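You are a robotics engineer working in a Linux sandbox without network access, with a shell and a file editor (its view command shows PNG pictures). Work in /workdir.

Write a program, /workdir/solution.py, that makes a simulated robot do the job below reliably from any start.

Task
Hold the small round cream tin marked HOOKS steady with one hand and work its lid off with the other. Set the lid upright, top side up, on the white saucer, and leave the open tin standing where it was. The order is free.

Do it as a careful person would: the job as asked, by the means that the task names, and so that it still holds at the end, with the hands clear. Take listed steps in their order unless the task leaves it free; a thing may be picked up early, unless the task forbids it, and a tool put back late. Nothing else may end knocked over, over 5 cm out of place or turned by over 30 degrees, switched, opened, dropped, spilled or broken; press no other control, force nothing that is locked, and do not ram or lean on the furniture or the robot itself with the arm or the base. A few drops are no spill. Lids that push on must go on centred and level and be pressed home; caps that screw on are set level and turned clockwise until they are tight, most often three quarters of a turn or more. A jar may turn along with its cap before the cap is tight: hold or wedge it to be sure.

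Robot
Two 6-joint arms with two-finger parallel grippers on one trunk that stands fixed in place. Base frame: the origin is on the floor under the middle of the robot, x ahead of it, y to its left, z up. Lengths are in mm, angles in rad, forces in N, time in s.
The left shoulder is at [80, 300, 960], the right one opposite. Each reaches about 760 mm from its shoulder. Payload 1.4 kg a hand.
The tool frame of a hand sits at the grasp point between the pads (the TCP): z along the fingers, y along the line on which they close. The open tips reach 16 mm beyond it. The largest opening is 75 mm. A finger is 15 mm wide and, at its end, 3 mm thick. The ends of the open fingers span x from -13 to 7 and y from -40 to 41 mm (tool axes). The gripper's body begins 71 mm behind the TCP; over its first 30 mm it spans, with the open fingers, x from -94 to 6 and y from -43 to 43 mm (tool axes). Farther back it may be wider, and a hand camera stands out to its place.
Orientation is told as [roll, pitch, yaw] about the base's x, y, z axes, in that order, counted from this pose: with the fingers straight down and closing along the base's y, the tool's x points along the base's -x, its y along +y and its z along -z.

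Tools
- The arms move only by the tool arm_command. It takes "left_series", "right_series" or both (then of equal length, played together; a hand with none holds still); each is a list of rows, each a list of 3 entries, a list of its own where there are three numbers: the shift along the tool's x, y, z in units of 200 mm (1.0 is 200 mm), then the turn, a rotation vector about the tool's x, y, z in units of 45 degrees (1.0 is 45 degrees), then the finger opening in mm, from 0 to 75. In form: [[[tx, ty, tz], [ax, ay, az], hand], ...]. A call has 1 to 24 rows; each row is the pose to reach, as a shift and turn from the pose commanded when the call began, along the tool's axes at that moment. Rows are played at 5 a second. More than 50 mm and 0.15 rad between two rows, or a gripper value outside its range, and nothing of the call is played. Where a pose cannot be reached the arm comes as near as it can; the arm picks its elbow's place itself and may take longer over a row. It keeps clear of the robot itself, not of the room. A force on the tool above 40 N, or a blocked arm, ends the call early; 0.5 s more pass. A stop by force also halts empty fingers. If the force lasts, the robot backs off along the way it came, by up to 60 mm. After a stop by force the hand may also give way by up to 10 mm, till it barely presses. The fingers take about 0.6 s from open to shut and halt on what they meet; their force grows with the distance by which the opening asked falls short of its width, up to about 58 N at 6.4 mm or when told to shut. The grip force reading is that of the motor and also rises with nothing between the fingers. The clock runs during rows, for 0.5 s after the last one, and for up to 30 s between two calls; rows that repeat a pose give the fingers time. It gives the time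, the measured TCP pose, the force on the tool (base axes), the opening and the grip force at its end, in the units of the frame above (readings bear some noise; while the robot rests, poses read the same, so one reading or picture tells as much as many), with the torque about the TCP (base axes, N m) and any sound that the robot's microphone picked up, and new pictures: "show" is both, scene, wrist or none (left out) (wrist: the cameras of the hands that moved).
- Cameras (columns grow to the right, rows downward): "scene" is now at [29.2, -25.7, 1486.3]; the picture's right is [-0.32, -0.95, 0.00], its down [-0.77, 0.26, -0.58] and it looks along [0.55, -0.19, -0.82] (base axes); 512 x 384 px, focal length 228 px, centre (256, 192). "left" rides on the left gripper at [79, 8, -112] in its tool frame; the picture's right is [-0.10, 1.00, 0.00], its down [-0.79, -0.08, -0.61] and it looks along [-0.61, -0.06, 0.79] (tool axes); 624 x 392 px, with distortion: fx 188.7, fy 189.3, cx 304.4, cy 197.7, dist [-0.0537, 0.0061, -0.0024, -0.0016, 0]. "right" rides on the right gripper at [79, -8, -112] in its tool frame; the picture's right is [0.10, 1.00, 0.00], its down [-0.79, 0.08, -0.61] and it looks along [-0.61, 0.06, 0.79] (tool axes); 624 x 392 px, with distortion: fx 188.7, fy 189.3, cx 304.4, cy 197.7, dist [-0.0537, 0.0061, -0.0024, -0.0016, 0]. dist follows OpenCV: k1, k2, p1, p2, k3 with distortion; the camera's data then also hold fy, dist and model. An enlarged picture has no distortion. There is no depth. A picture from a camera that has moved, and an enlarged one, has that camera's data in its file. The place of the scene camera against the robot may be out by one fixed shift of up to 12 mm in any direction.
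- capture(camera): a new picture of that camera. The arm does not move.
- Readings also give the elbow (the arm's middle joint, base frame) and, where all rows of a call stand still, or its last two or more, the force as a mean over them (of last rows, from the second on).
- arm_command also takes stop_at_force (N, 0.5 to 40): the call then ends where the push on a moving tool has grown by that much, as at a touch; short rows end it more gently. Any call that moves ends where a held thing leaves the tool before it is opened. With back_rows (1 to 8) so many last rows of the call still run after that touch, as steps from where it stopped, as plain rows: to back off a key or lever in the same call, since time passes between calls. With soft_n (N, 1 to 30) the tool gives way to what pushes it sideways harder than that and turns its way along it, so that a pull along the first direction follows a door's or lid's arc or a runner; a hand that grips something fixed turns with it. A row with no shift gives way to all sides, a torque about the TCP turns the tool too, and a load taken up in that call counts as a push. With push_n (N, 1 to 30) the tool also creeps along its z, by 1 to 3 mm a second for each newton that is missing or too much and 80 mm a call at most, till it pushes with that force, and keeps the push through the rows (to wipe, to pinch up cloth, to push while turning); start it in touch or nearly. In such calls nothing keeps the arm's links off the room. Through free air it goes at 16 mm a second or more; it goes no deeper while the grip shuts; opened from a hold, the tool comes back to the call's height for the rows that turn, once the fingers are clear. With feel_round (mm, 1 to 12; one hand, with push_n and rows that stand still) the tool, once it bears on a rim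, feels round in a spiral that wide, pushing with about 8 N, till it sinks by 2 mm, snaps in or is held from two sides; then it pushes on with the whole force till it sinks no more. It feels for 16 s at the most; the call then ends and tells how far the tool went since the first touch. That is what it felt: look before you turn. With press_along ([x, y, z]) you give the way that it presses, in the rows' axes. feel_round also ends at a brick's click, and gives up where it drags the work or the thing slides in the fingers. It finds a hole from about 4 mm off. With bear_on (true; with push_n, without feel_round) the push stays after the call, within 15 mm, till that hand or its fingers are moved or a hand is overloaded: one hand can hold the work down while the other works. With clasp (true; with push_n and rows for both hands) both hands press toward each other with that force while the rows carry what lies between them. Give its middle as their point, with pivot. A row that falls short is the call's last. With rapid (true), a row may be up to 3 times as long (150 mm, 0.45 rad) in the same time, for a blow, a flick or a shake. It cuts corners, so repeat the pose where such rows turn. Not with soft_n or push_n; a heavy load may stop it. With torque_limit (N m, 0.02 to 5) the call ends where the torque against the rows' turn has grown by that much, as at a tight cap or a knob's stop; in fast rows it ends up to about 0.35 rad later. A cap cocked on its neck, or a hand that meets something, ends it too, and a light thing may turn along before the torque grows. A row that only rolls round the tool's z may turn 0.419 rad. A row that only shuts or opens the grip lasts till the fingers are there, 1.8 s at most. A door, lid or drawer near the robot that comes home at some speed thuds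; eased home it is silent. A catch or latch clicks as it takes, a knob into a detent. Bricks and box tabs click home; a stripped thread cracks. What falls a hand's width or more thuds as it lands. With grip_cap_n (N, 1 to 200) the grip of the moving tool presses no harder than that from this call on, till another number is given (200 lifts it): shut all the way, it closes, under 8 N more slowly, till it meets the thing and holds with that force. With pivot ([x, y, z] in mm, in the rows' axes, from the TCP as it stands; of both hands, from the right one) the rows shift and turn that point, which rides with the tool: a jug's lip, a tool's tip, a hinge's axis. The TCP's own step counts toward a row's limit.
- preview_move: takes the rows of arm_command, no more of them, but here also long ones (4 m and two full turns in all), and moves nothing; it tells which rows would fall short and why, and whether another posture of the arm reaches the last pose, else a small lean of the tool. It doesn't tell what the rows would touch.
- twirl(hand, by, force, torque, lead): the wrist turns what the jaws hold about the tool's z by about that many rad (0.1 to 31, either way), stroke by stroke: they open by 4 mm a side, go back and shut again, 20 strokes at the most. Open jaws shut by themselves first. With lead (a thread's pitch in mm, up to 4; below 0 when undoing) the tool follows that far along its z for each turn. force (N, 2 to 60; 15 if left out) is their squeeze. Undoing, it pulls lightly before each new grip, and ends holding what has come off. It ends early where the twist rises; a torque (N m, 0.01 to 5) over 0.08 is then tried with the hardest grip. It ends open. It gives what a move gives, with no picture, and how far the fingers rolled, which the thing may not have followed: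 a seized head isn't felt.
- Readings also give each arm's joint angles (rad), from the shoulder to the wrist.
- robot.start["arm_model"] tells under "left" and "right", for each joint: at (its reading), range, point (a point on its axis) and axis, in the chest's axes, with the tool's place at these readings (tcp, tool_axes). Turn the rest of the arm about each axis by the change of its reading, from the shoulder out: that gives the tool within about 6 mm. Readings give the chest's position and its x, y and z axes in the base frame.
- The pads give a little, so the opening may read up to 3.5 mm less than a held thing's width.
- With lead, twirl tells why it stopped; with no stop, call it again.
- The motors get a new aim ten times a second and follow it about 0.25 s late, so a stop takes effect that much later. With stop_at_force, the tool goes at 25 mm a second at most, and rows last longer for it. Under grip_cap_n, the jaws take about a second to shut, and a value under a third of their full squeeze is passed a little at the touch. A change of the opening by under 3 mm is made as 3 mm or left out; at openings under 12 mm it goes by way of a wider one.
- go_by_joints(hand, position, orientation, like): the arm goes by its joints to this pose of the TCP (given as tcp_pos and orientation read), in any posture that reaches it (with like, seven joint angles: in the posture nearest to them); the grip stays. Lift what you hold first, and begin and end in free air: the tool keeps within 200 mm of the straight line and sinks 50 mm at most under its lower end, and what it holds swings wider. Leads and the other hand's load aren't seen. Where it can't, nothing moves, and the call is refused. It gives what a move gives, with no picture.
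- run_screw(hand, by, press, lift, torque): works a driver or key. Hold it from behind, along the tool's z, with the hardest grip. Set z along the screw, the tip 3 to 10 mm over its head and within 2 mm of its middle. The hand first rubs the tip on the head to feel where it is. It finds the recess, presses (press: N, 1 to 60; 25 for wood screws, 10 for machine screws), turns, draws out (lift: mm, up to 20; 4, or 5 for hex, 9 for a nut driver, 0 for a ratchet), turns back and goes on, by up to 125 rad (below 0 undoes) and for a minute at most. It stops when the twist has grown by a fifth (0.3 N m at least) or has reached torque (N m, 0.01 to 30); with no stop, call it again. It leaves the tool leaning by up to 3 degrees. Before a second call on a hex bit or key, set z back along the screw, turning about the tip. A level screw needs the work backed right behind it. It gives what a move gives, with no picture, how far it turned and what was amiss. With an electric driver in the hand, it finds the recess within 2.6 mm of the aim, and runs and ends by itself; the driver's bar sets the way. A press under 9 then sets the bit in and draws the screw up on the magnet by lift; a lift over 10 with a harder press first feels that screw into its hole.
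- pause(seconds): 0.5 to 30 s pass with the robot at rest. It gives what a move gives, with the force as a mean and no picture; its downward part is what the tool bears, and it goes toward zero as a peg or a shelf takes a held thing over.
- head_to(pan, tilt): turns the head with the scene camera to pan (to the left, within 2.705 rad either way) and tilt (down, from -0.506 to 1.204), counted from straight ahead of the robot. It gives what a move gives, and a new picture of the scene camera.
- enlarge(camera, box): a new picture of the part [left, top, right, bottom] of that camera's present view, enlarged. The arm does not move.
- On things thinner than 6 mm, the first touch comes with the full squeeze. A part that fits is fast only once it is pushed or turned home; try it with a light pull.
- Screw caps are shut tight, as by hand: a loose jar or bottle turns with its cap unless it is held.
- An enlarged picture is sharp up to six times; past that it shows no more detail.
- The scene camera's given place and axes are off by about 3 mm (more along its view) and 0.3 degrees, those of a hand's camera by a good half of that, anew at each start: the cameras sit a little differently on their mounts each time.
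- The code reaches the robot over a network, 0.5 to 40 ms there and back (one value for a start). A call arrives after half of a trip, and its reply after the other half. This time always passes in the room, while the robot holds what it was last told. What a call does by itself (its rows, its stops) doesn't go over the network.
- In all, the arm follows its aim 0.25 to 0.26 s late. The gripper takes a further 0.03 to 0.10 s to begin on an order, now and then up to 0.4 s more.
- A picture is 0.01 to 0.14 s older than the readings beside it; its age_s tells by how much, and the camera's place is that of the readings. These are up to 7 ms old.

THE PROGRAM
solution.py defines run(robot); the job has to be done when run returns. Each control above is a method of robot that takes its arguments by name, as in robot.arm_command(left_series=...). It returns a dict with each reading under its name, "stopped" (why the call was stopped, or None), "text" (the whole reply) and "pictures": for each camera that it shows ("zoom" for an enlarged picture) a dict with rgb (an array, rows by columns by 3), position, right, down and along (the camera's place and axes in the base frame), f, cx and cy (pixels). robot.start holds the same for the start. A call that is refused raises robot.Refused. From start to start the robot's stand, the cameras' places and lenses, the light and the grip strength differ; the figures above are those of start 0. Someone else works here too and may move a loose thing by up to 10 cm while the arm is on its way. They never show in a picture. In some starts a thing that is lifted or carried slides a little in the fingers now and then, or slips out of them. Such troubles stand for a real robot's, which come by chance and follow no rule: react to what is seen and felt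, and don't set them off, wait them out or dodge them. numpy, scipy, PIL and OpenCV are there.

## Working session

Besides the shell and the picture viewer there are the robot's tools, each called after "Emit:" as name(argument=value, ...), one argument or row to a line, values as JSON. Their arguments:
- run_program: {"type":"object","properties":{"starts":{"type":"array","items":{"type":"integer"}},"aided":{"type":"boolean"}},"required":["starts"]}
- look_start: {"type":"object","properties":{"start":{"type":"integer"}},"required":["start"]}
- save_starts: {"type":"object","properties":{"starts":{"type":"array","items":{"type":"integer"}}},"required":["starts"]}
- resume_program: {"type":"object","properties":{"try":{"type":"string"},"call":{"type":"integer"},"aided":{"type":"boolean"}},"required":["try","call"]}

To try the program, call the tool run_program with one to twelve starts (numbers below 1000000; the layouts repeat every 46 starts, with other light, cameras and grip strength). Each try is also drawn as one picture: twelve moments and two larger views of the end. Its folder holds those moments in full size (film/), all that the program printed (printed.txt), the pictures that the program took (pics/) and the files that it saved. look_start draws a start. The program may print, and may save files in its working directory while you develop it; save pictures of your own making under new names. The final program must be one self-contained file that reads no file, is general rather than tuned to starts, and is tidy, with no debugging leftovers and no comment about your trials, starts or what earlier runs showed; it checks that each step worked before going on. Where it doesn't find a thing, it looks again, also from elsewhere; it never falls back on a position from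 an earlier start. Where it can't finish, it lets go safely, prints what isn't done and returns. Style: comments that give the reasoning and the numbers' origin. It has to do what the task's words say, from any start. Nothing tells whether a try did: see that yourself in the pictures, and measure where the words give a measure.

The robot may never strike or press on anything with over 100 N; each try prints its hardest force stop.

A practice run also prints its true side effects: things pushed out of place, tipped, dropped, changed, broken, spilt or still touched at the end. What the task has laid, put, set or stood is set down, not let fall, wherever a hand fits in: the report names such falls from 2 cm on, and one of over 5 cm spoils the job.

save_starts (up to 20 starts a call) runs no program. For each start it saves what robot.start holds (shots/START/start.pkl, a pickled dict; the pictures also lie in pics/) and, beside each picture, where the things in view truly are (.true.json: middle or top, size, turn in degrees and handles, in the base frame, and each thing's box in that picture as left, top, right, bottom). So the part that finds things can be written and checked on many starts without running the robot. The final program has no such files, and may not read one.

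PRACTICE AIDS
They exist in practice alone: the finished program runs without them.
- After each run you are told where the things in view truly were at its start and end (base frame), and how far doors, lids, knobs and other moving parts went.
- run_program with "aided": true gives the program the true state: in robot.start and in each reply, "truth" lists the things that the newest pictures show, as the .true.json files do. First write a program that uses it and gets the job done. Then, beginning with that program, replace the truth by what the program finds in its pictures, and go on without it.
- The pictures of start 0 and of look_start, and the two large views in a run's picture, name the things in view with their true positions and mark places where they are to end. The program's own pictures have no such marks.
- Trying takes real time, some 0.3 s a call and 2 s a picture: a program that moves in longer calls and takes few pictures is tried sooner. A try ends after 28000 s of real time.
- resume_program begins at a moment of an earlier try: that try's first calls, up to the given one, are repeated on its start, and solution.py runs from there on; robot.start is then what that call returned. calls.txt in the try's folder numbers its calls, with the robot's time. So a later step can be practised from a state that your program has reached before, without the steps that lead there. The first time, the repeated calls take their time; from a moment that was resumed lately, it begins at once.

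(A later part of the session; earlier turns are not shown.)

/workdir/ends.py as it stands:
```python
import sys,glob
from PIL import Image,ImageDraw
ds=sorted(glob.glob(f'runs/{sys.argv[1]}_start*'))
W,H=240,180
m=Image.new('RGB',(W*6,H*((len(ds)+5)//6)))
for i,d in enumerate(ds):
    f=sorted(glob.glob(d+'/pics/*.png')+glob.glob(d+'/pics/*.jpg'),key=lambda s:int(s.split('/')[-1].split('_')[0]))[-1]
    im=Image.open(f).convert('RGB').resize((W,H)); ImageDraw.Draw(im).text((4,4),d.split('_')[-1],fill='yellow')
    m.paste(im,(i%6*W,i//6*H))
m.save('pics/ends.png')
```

View /workdir/pics/ends.png

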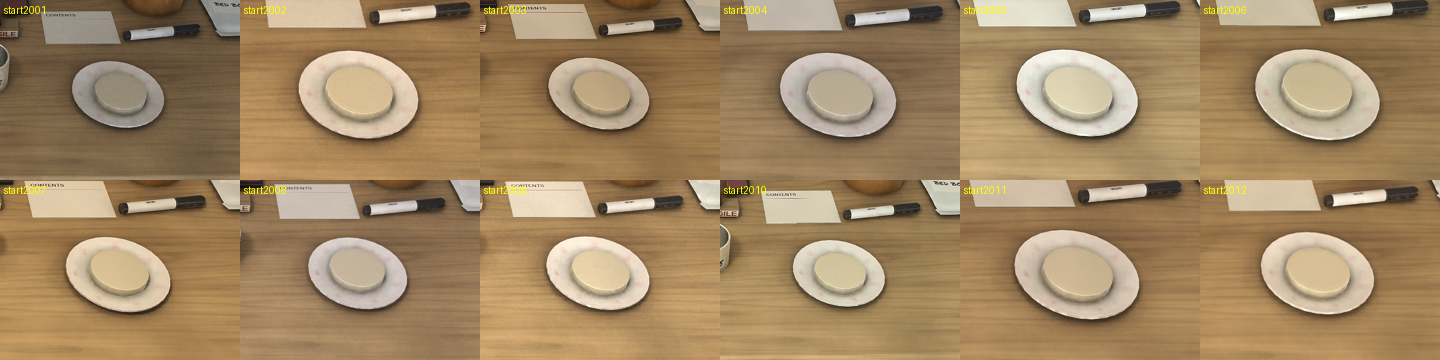

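Emit:
run_program(
  starts=[31415,58273,104729,222333,350001,467890,512345,640064,777215,808017,919191,987654],
)

```text
start 31415: the program ran to its end; ended at 170 s after 185 calls; force stops 0; side effects: none; picture: runs/074_start31415/film.png
truly, at the start (base frame, mm): tin middle [670.0, -50.0, 886.0], turned -90.0 degrees; pink-rimmed saucer middle [630.0, -250.0, 868.0], turned -90.0 degrees; tin lid middle [670.0, -50.0, 908.0], turned -90.0 degrees; marker pen middle [780.0, -360.0, 869.0], turned -82.0 degrees; contents card middle [805.0, -220.0, 860.0], turned -90.0 degrees; rabbit figurine middle [809.0, 421.0, 910.0], turned 160.0 degrees; wrapped bundle middle [830.0, 300.0, 888.0], turned -80.0 degrees
truly, at the end (base frame, mm): tin middle [673.0, -48.0, 886.0], turned -91.0 degrees; tin lid middle [629.0, -252.0, 874.0], turned -137.0 degrees; pink-rimmed saucer middle [629.0, -250.0, 868.0], turned -91.0 degrees; marker pen middle [780.0, -360.0, 869.0], turned -82.0 degrees; rabbit figurine middle [809.0, 421.0, 910.0], turned 160.0 degrees; teacup middle [811.0, 531.0, 891.0], turned 110.0 degrees; teacup middle [819.0, 629.0, 891.0], turned -70.0 degrees; hardware pouch middle [850.0, -518.0, 865.0]; wrapped bundle middle [830.0, 300.0, 888.0], turned -80.0 degrees; contents card middle [805.0, -220.0, 860.0], turned -90.0 degrees; packing tape roll middle [890.0, -370.0, 884.0], turned -90.0 degrees
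truly, parts that move: parcel scale tare key slides from 0 (shut) to 3 (open) mm: -0 at the start, -0 to -0 on the way, -0 at the end; label dial turns from 0 (shut) to 180 (open) degrees: 0 at the start, 0 to 0 on the way, 0 at the end; label printer print key slides from 0 (shut) to 3 (open) mm: -0 at the start, -0 to -0 on the way, -0 at the end; label printer switch turns from 0 (shut) to 50 (open) degrees: -0 at the start, -0 to -0 on the way, -0 at the end
done

start 58273: the program ran to its end; ended at 180 s after 191 calls; force stops 0; side effects: none; picture: runs/074_start58273/film.png
truly, at the start (base frame, mm): tin middle [670.0, -50.0, 886.0], turned -90.0 degrees; pink-rimmed saucer middle [630.0, -250.0, 868.0], turned -90.0 degrees; tin lid middle [670.0, -50.0, 908.0], turned -90.0 degrees; marker pen middle [780.0, -360.0, 869.0], turned -82.0 degrees; contents card middle [805.0, -220.0, 860.0], turned -90.0 degrees; rabbit figurine middle [809.0, 421.0, 910.0], turned 160.0 degrees; wrapped bundle middle [830.0, 300.0, 888.0], turned -80.0 degrees
truly, at the end (base frame, mm): tin middle [677.0, -48.0, 886.0], turned -91.0 degrees; tin lid middle [634.0, -249.0, 875.0], turned -134.0 degrees; pink-rimmed saucer middle [630.0, -250.0, 868.0], turned -90.0 degrees; rabbit figurine middle [809.0, 421.0, 910.0], turned 160.0 degrees; marker pen middle [780.0, -360.0, 869.0], turned -82.0 degrees; teacup middle [811.0, 531.0, 891.0], turned 110.0 degrees; teacup middle [819.0, 629.0, 891.0], turned -70.0 degrees; hardware pouch middle [850.0, -518.0, 865.0]; wrapped bundle middle [830.0, 300.0, 888.0], turned -80.0 degrees; contents card middle [805.0, -220.0, 860.0], turned -90.0 degrees; packing tape roll middle [890.0, -370.0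, 884.0], turned -90.0 degrees
truly, parts that move: parcel scale tare key slides from 0 (shut) to 3 (open) mm: -0 at the start, -0 to -0 on the way, -0 at the end; label dial turns from 0 (shut) to 180 (open) degrees: 0 at the start, 0 to 0 on the way, 0 at the end; label printer print key slides from 0 (shut) to 3 (open) mm: -0 at the start, -0 to -0 on the way, -0 at the end; label printer switch turns from 0 (shut) to 50 (open) degrees: -0 at the start, -0 to -0 on the way, -0 at the end
done

start 104729: the program ran to its end; ended at 169 s after 176 calls; force stops 0; side effects: none; picture: runs/074_start104729/film.png
truly, at the start (base frame, mm): tin middle [670.0, -100.0, 886.0], turned -90.0 degrees; pink-rimmed saucer middle [630.0, -300.0, 868.0], turned -90.0 degrees; tin lid middle [670.0, -100.0, 908.0], turned -90.0 degrees; marker pen middle [780.0, -410.0, 869.0], turned -82.0 degrees; contents card middle [805.0, -270.0, 860.0], turned -90.0 degrees; rabbit figurine middle [809.0, 371.0, 910.0], turned 160.0 degrees; rubber stamp middle [790.0, -120.0, 898.0], turned -90.0 degrees; wrapped bundle middle [830.0, 250.0, 888.0], turned -80.0 degrees
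truly, at the end (base frame, mm): tin middle [674.0, -98.0, 886.0], turned -90.0 degrees; tin lid middle [626.0, -303.0, 875.0], turned -143.0 degrees; pink-rimmed saucer middle [630.0, -300.0, 868.0], turned -89.0 degrees; marker pen middle [780.0, -410.0, 869.0], turned -82.0 degrees; teacup middle [811.0, 481.0, 891.0], turned 110.0 degrees; rabbit figurine middle [809.0, 371.0, 910.0], turned 160.0 degrees; teacup middle [819.0, 579.0, 891.0], turned -70.0 degrees; hardware pouch middle [850.0, -568.0, 865.0]; contents card middle [805.0, -270.0, 860.0], turned -90.0 degrees; wrapped bundle middle [830.0, 250.0, 888.0], turned -80.0 degrees; packing tape roll middle [890.0, -420.0, 884.0], turned -90.0 degrees
truly, parts that move: parcel scale tare key slides from 0 (shut) to 3 (open) mm: -0 at the start, -0 to -0 on the way, -0 at the end; label dial turns from 0 (shut) to 180 (open) degrees: 0 at the start, 0 to 0 on the way, 0 at the end; label printer print key slides from 0 (shut) to 3 (open) mm: -0 at the start, -0 to -0 on the way, -0 at the end; label printer switch turns from 0 (shut) to 50 (open) degrees: -0 at the start, -0 to -0 on the way, -0 at the end
done

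start 222333: the program ran to its end; ended at 161 s after 171 calls; force stops 0; side effects: none; picture: runs/074_start222333/film.png
truly, at the start (base frame, mm): tin middle [670.0, 0.0, 886.0], turned -90.0 degrees; pink-rimmed saucer middle [630.0, -200.0, 868.0], turned -90.0 degrees; marker pen middle [780.0, -310.0, 869.0], turned -82.0 degrees; tin lid middle [670.0, 0.0, 908.0], turned -90.0 degrees; contents card middle [805.0, -170.0, 860.0], turned -90.0 degrees; wrapped bundle middle [830.0, 350.0, 888.0], turned -80.0 degrees; rabbit figurine middle [809.0, 471.0, 910.0], turned 160.0 degrees
truly, at the end (base frame, mm): tin middle [672.0, 5.0, 886.0], turned -91.0 degrees; tin lid middle [629.0, -200.0, 874.0], turned -131.0 degrees; pink-rimmed saucer middle [630.0, -200.0, 868.0], turned -90.0 degrees; rabbit figurine middle [809.0, 471.0, 910.0], turned 160.0 degrees; teacup middle [811.0, 581.0, 891.0], turned 110.0 degrees; marker pen middle [780.0, -310.0, 869.0], turned -82.0 degrees; wrapped bundle middle [830.0, 350.0, 888.0], turned -80.0 degrees; hardware pouch middle [850.0, -468.0, 865.0]; teacup middle [819.0, 679.0, 891.0], turned -70.0 degrees
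truly, parts that move: parcel scale tare key slides from 0 (shut) to 3 (open) mm: -0 at the start, -0 to -0 on the way, -0 at the end; label dial turns from 0 (shut) to 180 (open) degrees: 0 at the start, 0 to 0 on the way, 0 at the end; label printer print key slides from 0 (shut) to 3 (open) mm: -0 at the start, -0 to -0 on the way, -0 at the end; label printer switch turns from 0 (shut) to 50 (open) degrees: -0 at the start, -0 to -0 on the way, -0 at the end
done

start 350001: the program ran to its end; ended at 168 s after 180 calls; force stops 0; side effects: none; picture: runs/074_start350001/film.png
truly, at the start (base frame, mm): tin middle [670.0, -100.0, 886.0], turned -90.0 degrees; pink-rimmed saucer middle [630.0, -300.0, 868.0], turned -90.0 degrees; tin lid middle [670.0, -100.0, 908.0], turned -90.0 degrees; marker pen middle [780.0, -410.0, 869.0], turned -82.0 degrees; contents card middle [805.0, -270.0, 860.0], turned -90.0 degrees; rabbit figurine middle [809.0, 371.0, 910.0], turned 160.0 degrees; rubber stamp middle [790.0, -120.0, 898.0], turned -90.0 degrees; wrapped bundle middle [830.0, 250.0, 888.0], turned -80.0 degrees
truly, at the end (base frame, mm): tin middle [673.0, -98.0, 886.0], turned -86.0 degrees; tin lid middle [626.0, -303.0, 875.0], turned -144.0 degrees; pink-rimmed saucer middle [630.0, -301.0, 868.0], turned -89.0 degrees; marker pen middle [780.0, -410.0, 869.0], turned -82.0 degrees; teacup middle [811.0, 481.0, 891.0], turned 110.0 degrees; rabbit figurine middle [809.0, 371.0, 910.0], turned 160.0 degrees; teacup middle [819.0, 579.0, 891.0], turned -70.0 degrees; hardware pouch middle [850.0, -568.0, 865.0]; contents card middle [805.0, -270.0, 860.0], turned -90.0 degrees; wrapped bundle middle [830.0, 250.0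, 888.0], turned -80.0 degrees; packing tape roll middle [890.0, -420.0, 884.0], turned -90.0 degrees
truly, parts that move: parcel scale tare key slides from 0 (shut) to 3 (open) mm: -0 at the start, -0 to -0 on the way, -0 at the end; label dial turns from 0 (shut) to 180 (open) degrees: 0 at the start, 0 to 0 on the way, 0 at the end; label printer print key slides from 0 (shut) to 3 (open) mm: -0 at the start, -0 to -0 on the way, -0 at the end; label printer switch turns from 0 (shut) to 50 (open) degrees: -0 at the start, -0 to -0 on the way, -0 at the end
done

start 467890: the program ran to its end; ended at 164 s after 175 calls; force stops 0; side effects: none; picture: runs/074_start467890/film.png
truly, at the start (base frame, mm): tin middle [670.0, 0.0, 886.0], turned -90.0 degrees; pink-rimmed saucer middle [630.0, -200.0, 868.0], turned -90.0 degrees; marker pen middle [780.0, -310.0, 869.0], turned -82.0 degrees; tin lid middle [670.0, 0.0, 908.0], turned -90.0 degrees; contents card middle [805.0, -170.0, 860.0], turned -90.0 degrees; wrapped bundle middle [830.0, 350.0, 888.0], turned -80.0 degrees; rabbit figurine middle [809.0, 471.0, 910.0], turned 160.0 degrees
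truly, at the end (base frame, mm): tin middle [672.0, 4.0, 886.0], turned -89.0 degrees; tin lid middle [630.0, -200.0, 874.0], turned -131.0 degrees; pink-rimmed saucer middle [630.0, -200.0, 868.0], turned -90.0 degrees; rabbit figurine middle [809.0, 471.0, 910.0], turned 160.0 degrees; teacup middle [811.0, 581.0, 891.0], turned 110.0 degrees; marker pen middle [780.0, -310.0, 869.0], turned -82.0 degrees; wrapped bundle middle [830.0, 350.0, 888.0], turned -80.0 degrees; hardware pouch middle [850.0, -468.0, 865.0]; teacup middle [819.0, 679.0, 891.0], turned -70.0 degrees
truly, parts that move: parcel scale tare key slides from 0 (shut) to 3 (open) mm: -0 at the start, -0 to -0 on the way, -0 at the end; label dial turns from 0 (shut) to 180 (open) degrees: 0 at the start, 0 to 0 on the way, 0 at the end; label printer print key slides from 0 (shut) to 3 (open) mm: -0 at the start, -0 to -0 on the way, -0 at the end
done

start 512345: the program ran to its end; ended at 164 s after 173 calls; force stops 0; side effects: none; picture: runs/074_start512345/film.png
truly, at the start (base frame, mm): tin middle [670.0, -50.0, 886.0], turned -90.0 degrees; pink-rimmed saucer middle [630.0, -250.0, 868.0], turned -90.0 degrees; tin lid middle [670.0, -50.0, 908.0], turned -90.0 degrees; marker pen middle [780.0, -360.0, 869.0], turned -82.0 degrees; contents card middle [805.0, -220.0, 860.0], turned -90.0 degrees; rabbit figurine middle [809.0, 421.0, 910.0], turned 160.0 degrees; wrapped bundle middle [830.0, 300.0, 888.0], turned -80.0 degrees
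truly, at the end (base frame, mm): tin middle [674.0, -49.0, 886.0], turned -90.0 degrees; tin lid middle [627.0, -252.0, 875.0], turned -135.0 degrees; pink-rimmed saucer middle [630.0, -250.0, 868.0], turned -90.0 degrees; marker pen middle [780.0, -360.0, 869.0], turned -82.0 degrees; rabbit figurine middle [809.0, 421.0, 910.0], turned 160.0 degrees; teacup middle [811.0, 531.0, 891.0], turned 110.0 degrees; teacup middle [819.0, 629.0, 891.0], turned -70.0 degrees; hardware pouch middle [850.0, -518.0, 865.0]; wrapped bundle middle [830.0, 300.0, 888.0], turned -80.0 degrees; contents card middle [805.0, -220.0, 860.0], turned -90.0 degrees; packing tape roll middle [890.0, -370.0, 884.0], turned -90.0 degrees
truly, parts that move: parcel scale tare key slides from 0 (shut) to 3 (open) mm: -0 at the start, -0 to -0 on the way, -0 at the end; label dial turns from 0 (shut) to 180 (open) degrees: 0 at the start, 0 to 0 on the way, 0 at the end; label printer print key slides from 0 (shut) to 3 (open) mm: -0 at the start, -0 to -0 on the way, -0 at the end; label printer switch turns from 0 (shut) to 50 (open) degrees: -0 at the start, -0 to -0 on the way, -0 at the end
done

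start 640064: the program ran to its end; ended at 195 s after 213 calls; force stops 0; side effects: none; picture: runs/074_start640064/film.png
truly, at the start (base frame, mm): tin middle [670.0, -50.0, 886.0], turned -90.0 degrees; pink-rimmed saucer middle [630.0, -250.0, 868.0], turned -90.0 degrees; tin lid middle [670.0, -50.0, 908.0], turned -90.0 degrees; marker pen middle [780.0, -360.0, 869.0], turned -82.0 degrees; contents card middle [805.0, -220.0, 860.0], turned -90.0 degrees; rabbit figurine middle [809.0, 421.0, 910.0], turned 160.0 degrees; wrapped bundle middle [830.0, 300.0, 888.0], turned -80.0 degrees
truly, at the end (base frame, mm): tin middle [676.0, -46.0, 886.0], turned -90.0 degrees; tin lid middle [632.0, -251.0, 874.0], turned -134.0 degrees; pink-rimmed saucer middle [630.0, -250.0, 868.0], turned -90.0 degrees; marker pen middle [780.0, -360.0, 869.0], turned -82.0 degrees; rabbit figurine middle [809.0, 421.0, 910.0], turned 160.0 degrees; teacup middle [811.0, 531.0, 891.0], turned 110.0 degrees; teacup middle [819.0, 629.0, 891.0], turned -70.0 degrees; hardware pouch middle [850.0, -518.0, 865.0]; wrapped bundle middle [830.0, 300.0, 888.0], turned -80.0 degrees; contents card middle [805.0, -220.0, 860.0], turned -90.0 degrees; packing tape roll middle [890.0, -370.0, 884.0], turned -90.0 degrees
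truly, parts that move: label printer switch turns from 0 (shut) to 50 (open) degrees: -0 at the start, -0 to -0 on the way, -0 at the end; parcel scale tare key slides from 0 (shut) to 3 (open) mm: -0 at the start, -0 to -0 on the way, -0 at the end
setback: a move ended early (stopped in row 6 (right hand): the held thing left the tool; the commanded pose is now the measured one)
done

start 777215: the program ran to its end; ended at 169 s after 182 calls; force stops 0; side effects: none; picture: runs/074_start777215/film.png
truly, at the start (base frame, mm): tin middle [670.0, -50.0, 886.0], turned -90.0 degrees; pink-rimmed saucer middle [630.0, -250.0, 868.0], turned -90.0 degrees; tin lid middle [670.0, -50.0, 908.0], turned -90.0 degrees; marker pen middle [780.0, -360.0, 869.0], turned -82.0 degrees; contents card middle [805.0, -220.0, 860.0], turned -90.0 degrees; rabbit figurine middle [809.0, 421.0, 910.0], turned 160.0 degrees; wrapped bundle middle [830.0, 300.0, 888.0], turned -80.0 degrees
truly, at the end (base frame, mm): tin middle [675.0, -48.0, 886.0], turned -88.0 degrees; tin lid middle [629.0, -249.0, 874.0], turned -140.0 degrees; pink-rimmed saucer middle [630.0, -250.0, 868.0], turned -90.0 degrees; rabbit figurine middle [809.0, 421.0, 910.0], turned 160.0 degrees; marker pen middle [780.0, -360.0, 869.0], turned -82.0 degrees; teacup middle [811.0, 531.0, 891.0], turned 110.0 degrees; teacup middle [819.0, 629.0, 891.0], turned -70.0 degrees; hardware pouch middle [850.0, -518.0, 865.0]; wrapped bundle middle [830.0, 300.0, 888.0], turned -80.0 degrees; contents card middle [805.0, -220.0, 860.0], turned -90.0 degrees; packing tape roll middle [890.0, -370.0, 884.0], turned -90.0 degrees
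truly, parts that move: parcel scale tare key slides from 0 (shut) to 3 (open) mm: -0 at the start, -0 to -0 on the way, -0 at the end; label dial turns from 0 (shut) to 180 (open) degrees: 0 at the start, 0 to 0 on the way, 0 at the end; label printer print key slides from 0 (shut) to 3 (open) mm: -0 at the start, -0 to -0 on the way, -0 at the end
done

start 808017: the program ran to its end; ended at 169 s after 179 calls; force stops 0; side effects: none; picture: runs/074_start808017/film.png
truly, at the start (base frame, mm): tin middle [670.0, -100.0, 886.0], turned -90.0 degrees; pink-rimmed saucer middle [630.0, -300.0, 868.0], turned -90.0 degrees; tin lid middle [670.0, -100.0, 908.0], turned -90.0 degrees; marker pen middle [780.0, -410.0, 869.0], turned -82.0 degrees; contents card middle [805.0, -270.0, 860.0], turned -90.0 degrees; rabbit figurine middle [809.0, 371.0, 910.0], turned 160.0 degrees; rubber stamp middle [790.0, -120.0, 898.0], turned -90.0 degrees; wrapped bundle middle [830.0, 250.0, 888.0], turned -80.0 degrees
truly, at the end (base frame, mm): tin middle [674.0, -100.0, 886.0], turned -91.0 degrees; tin lid middle [626.0, -300.0, 875.0], turned -140.0 degrees; pink-rimmed saucer middle [630.0, -300.0, 868.0], turned -91.0 degrees; marker pen middle [780.0, -410.0, 869.0], turned -82.0 degrees; teacup middle [811.0, 481.0, 891.0], turned 110.0 degrees; rabbit figurine middle [809.0, 371.0, 910.0], turned 160.0 degrees; teacup middle [819.0, 579.0, 891.0], turned -70.0 degrees; hardware pouch middle [850.0, -568.0, 865.0]; contents card middle [805.0, -270.0, 860.0], turned -90.0 degrees; wrapped bundle middle [830.0, 250.0, 888.0], turned -80.0 degrees; packing tape roll middle [890.0, -420.0, 884.0], turned -90.0 degrees
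truly, parts that move: parcel scale tare key slides from 0 (shut) to 3 (open) mm: -0 at the start, -0 to -0 on the way, -0 at the end; label dial turns from 0 (shut) to 180 (open) degrees: 0 at the start, 0 to 0 on the way, 0 at the end; label printer print key slides from 0 (shut) to 3 (open) mm: -0 at the start, -0 to -0 on the way, -0 at the end; label printer switch turns from 0 (shut) to 50 (open) degrees: -0 at the start, -0 to -0 on the way, -0 at the end
done

start 919191: the program ran to its end; ended at 169 s after 178 calls; force stops 0; side effects: none; picture: runs/074_start919191/film.png
truly, at the start (base frame, mm): tin middle [670.0, -100.0, 886.0], turned -90.0 degrees; pink-rimmed saucer middle [630.0, -300.0, 868.0], turned -90.0 degrees; tin lid middle [670.0, -100.0, 908.0], turned -90.0 degrees; marker pen middle [780.0, -410.0, 869.0], turned -82.0 degrees; contents card middle [805.0, -270.0, 860.0], turned -90.0 degrees; rabbit figurine middle [809.0, 371.0, 910.0], turned 160.0 degrees; rubber stamp middle [790.0, -120.0, 898.0], turned -90.0 degrees; wrapped bundle middle [830.0, 250.0, 888.0], turned -80.0 degrees
truly, at the end (base frame, mm): tin middle [673.0, -97.0, 886.0], turned -91.0 degrees; tin lid middle [625.0, -302.0, 875.0], turned -142.0 degrees; pink-rimmed saucer middle [629.0, -301.0, 868.0], turned -88.0 degrees; marker pen middle [780.0, -410.0, 869.0], turned -82.0 degrees; teacup middle [811.0, 481.0, 891.0], turned 110.0 degrees; rabbit figurine middle [809.0, 371.0, 910.0], turned 160.0 degrees; teacup middle [819.0, 579.0, 891.0], turned -70.0 degrees; hardware pouch middle [850.0, -568.0, 865.0]; contents card middle [805.0, -270.0, 860.0], turned -90.0 degrees; wrapped bundle middle [830.0, 250.0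, 888.0], turned -80.0 degrees; packing tape roll middle [890.0, -420.0, 884.0], turned -90.0 degrees
truly, parts that move: parcel scale tare key slides from 0 (shut) to 3 (open) mm: -0 at the start, -0 to -0 on the way, -0 at the end; label dial turns from 0 (shut) to 180 (open) degrees: 0 at the start, 0 to 0 on the way, 0 at the end; label printer print key slides from 0 (shut) to 3 (open) mm: -0 at the start, -0 to -0 on the way, -0 at the end; label printer switch turns from 0 (shut) to 50 (open) degrees: -0 at the start, -0 to -0 on the way, -0 at the end
done

start 987654: the program ran to its end; ended at 166 s after 176 calls; force stops 0; side effects: none; picture: runs/074_start987654/film.png
truly, at the start (base frame, mm): tin middle [670.0, -50.0, 886.0], turned -90.0 degrees; pink-rimmed saucer middle [630.0, -250.0, 868.0], turned -90.0 degrees; tin lid middle [670.0, -50.0, 908.0], turned -90.0 degrees; marker pen middle [780.0, -360.0, 869.0], turned -82.0 degrees; contents card middle [805.0, -220.0, 860.0], turned -90.0 degrees; rabbit figurine middle [809.0, 421.0, 910.0], turned 160.0 degrees; wrapped bundle middle [830.0, 300.0, 888.0], turned -80.0 degrees
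truly, at the end (base frame, mm): tin middle [674.0, -49.0, 886.0], turned -90.0 degrees; tin lid middle [623.0, -250.0, 875.0], turned -133.0 degrees; pink-rimmed saucer middle [630.0, -250.0, 868.0], turned -90.0 degrees; rabbit figurine middle [809.0, 421.0, 910.0], turned 160.0 degrees; teacup middle [811.0, 531.0, 891.0], turned 110.0 degrees; marker pen middle [780.0, -360.0, 869.0], turned -82.0 degrees; teacup middle [819.0, 629.0, 891.0], turned -70.0 degrees; hardware pouch middle [850.0, -518.0, 865.0]; wrapped bundle middle [830.0, 300.0, 888.0], turned -80.0 degrees; contents card middle [805.0, -220.0, 860.0], turned -90.0 degrees; packing tape roll middle [890.0, -370.0, 884.0], turned -90.0 degrees
truly, parts that move: parcel scale tare key slides from 0 (shut) to 3 (open) mm: -0 at the start, -0 to -0 on the way, -0 at the end; label dial turns from 0 (shut) to 180 (open) degrees: 0 at the start, 0 to 0 on the way, 0 at the end; label printer print key slides from 0 (shut) to 3 (open) mm: -0 at the start, -0 to -0 on the way, -0 at the end; label printer switch turns from 0 (shut) to 50 (open) degrees: -0 at the start, -0 to -0 on the way, -0 at the end
done
```

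```bash
cd /workdir && md5sum solution.py runs/074_start987654/solution.py && python3 ends.py 074 && awk '$4=="head_to"{printf "%s ", $2}' runs/074_start640064/calls.txt; echo; grep -c setback runs/07[134]_start*/printed.txt | grep -v ":0"; grep -h "^import\|^from" solution.py
```

```text
bef2da02b0a9772798446f466a6343a7  solution.py
bef2da02b0a9772798446f466a6343a7  runs/074_start987654/solution.py
6.7 48.6 124.8 156.6 194.1 
runs/071_start100/printed.txt:2
runs/071_start102/printed.txt:2
runs/071_start106/printed.txt:1
runs/071_start110/printed.txt:1
runs/071_start111/printed.txt:2
runs/073_start2003/printed.txt:2
runs/073_start2007/printed.txt:1
runs/073_start2008/printed.txt:1
runs/074_start640064/printed.txt:1
from the side, on a chord short of its middle. The body (71 mm) just fits between the jaws. To hold the body below
from collections import namedtuple
import cv2
import numpy as np
from scipy.optimize import least_squares, minimize
from scipy.spatial.transform import Rotation
```

View /workdir/pics/ends.png

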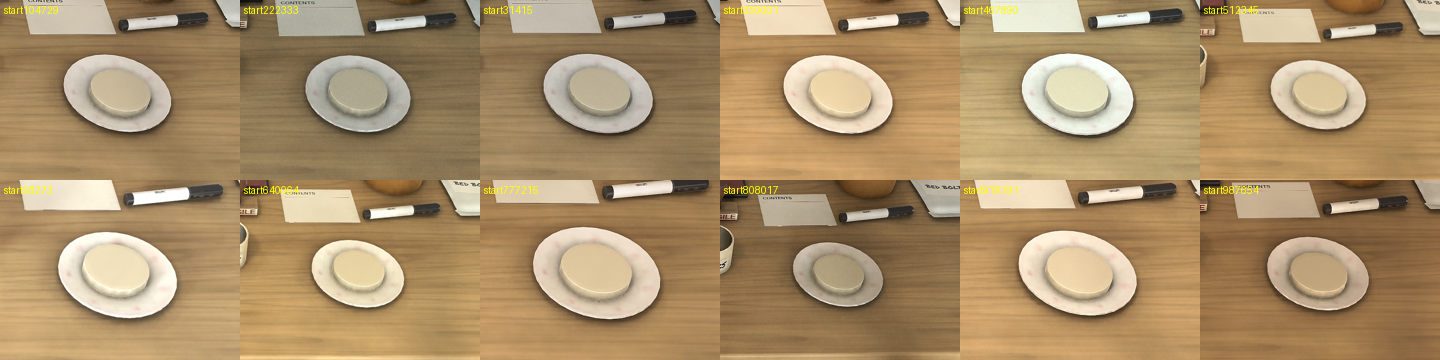

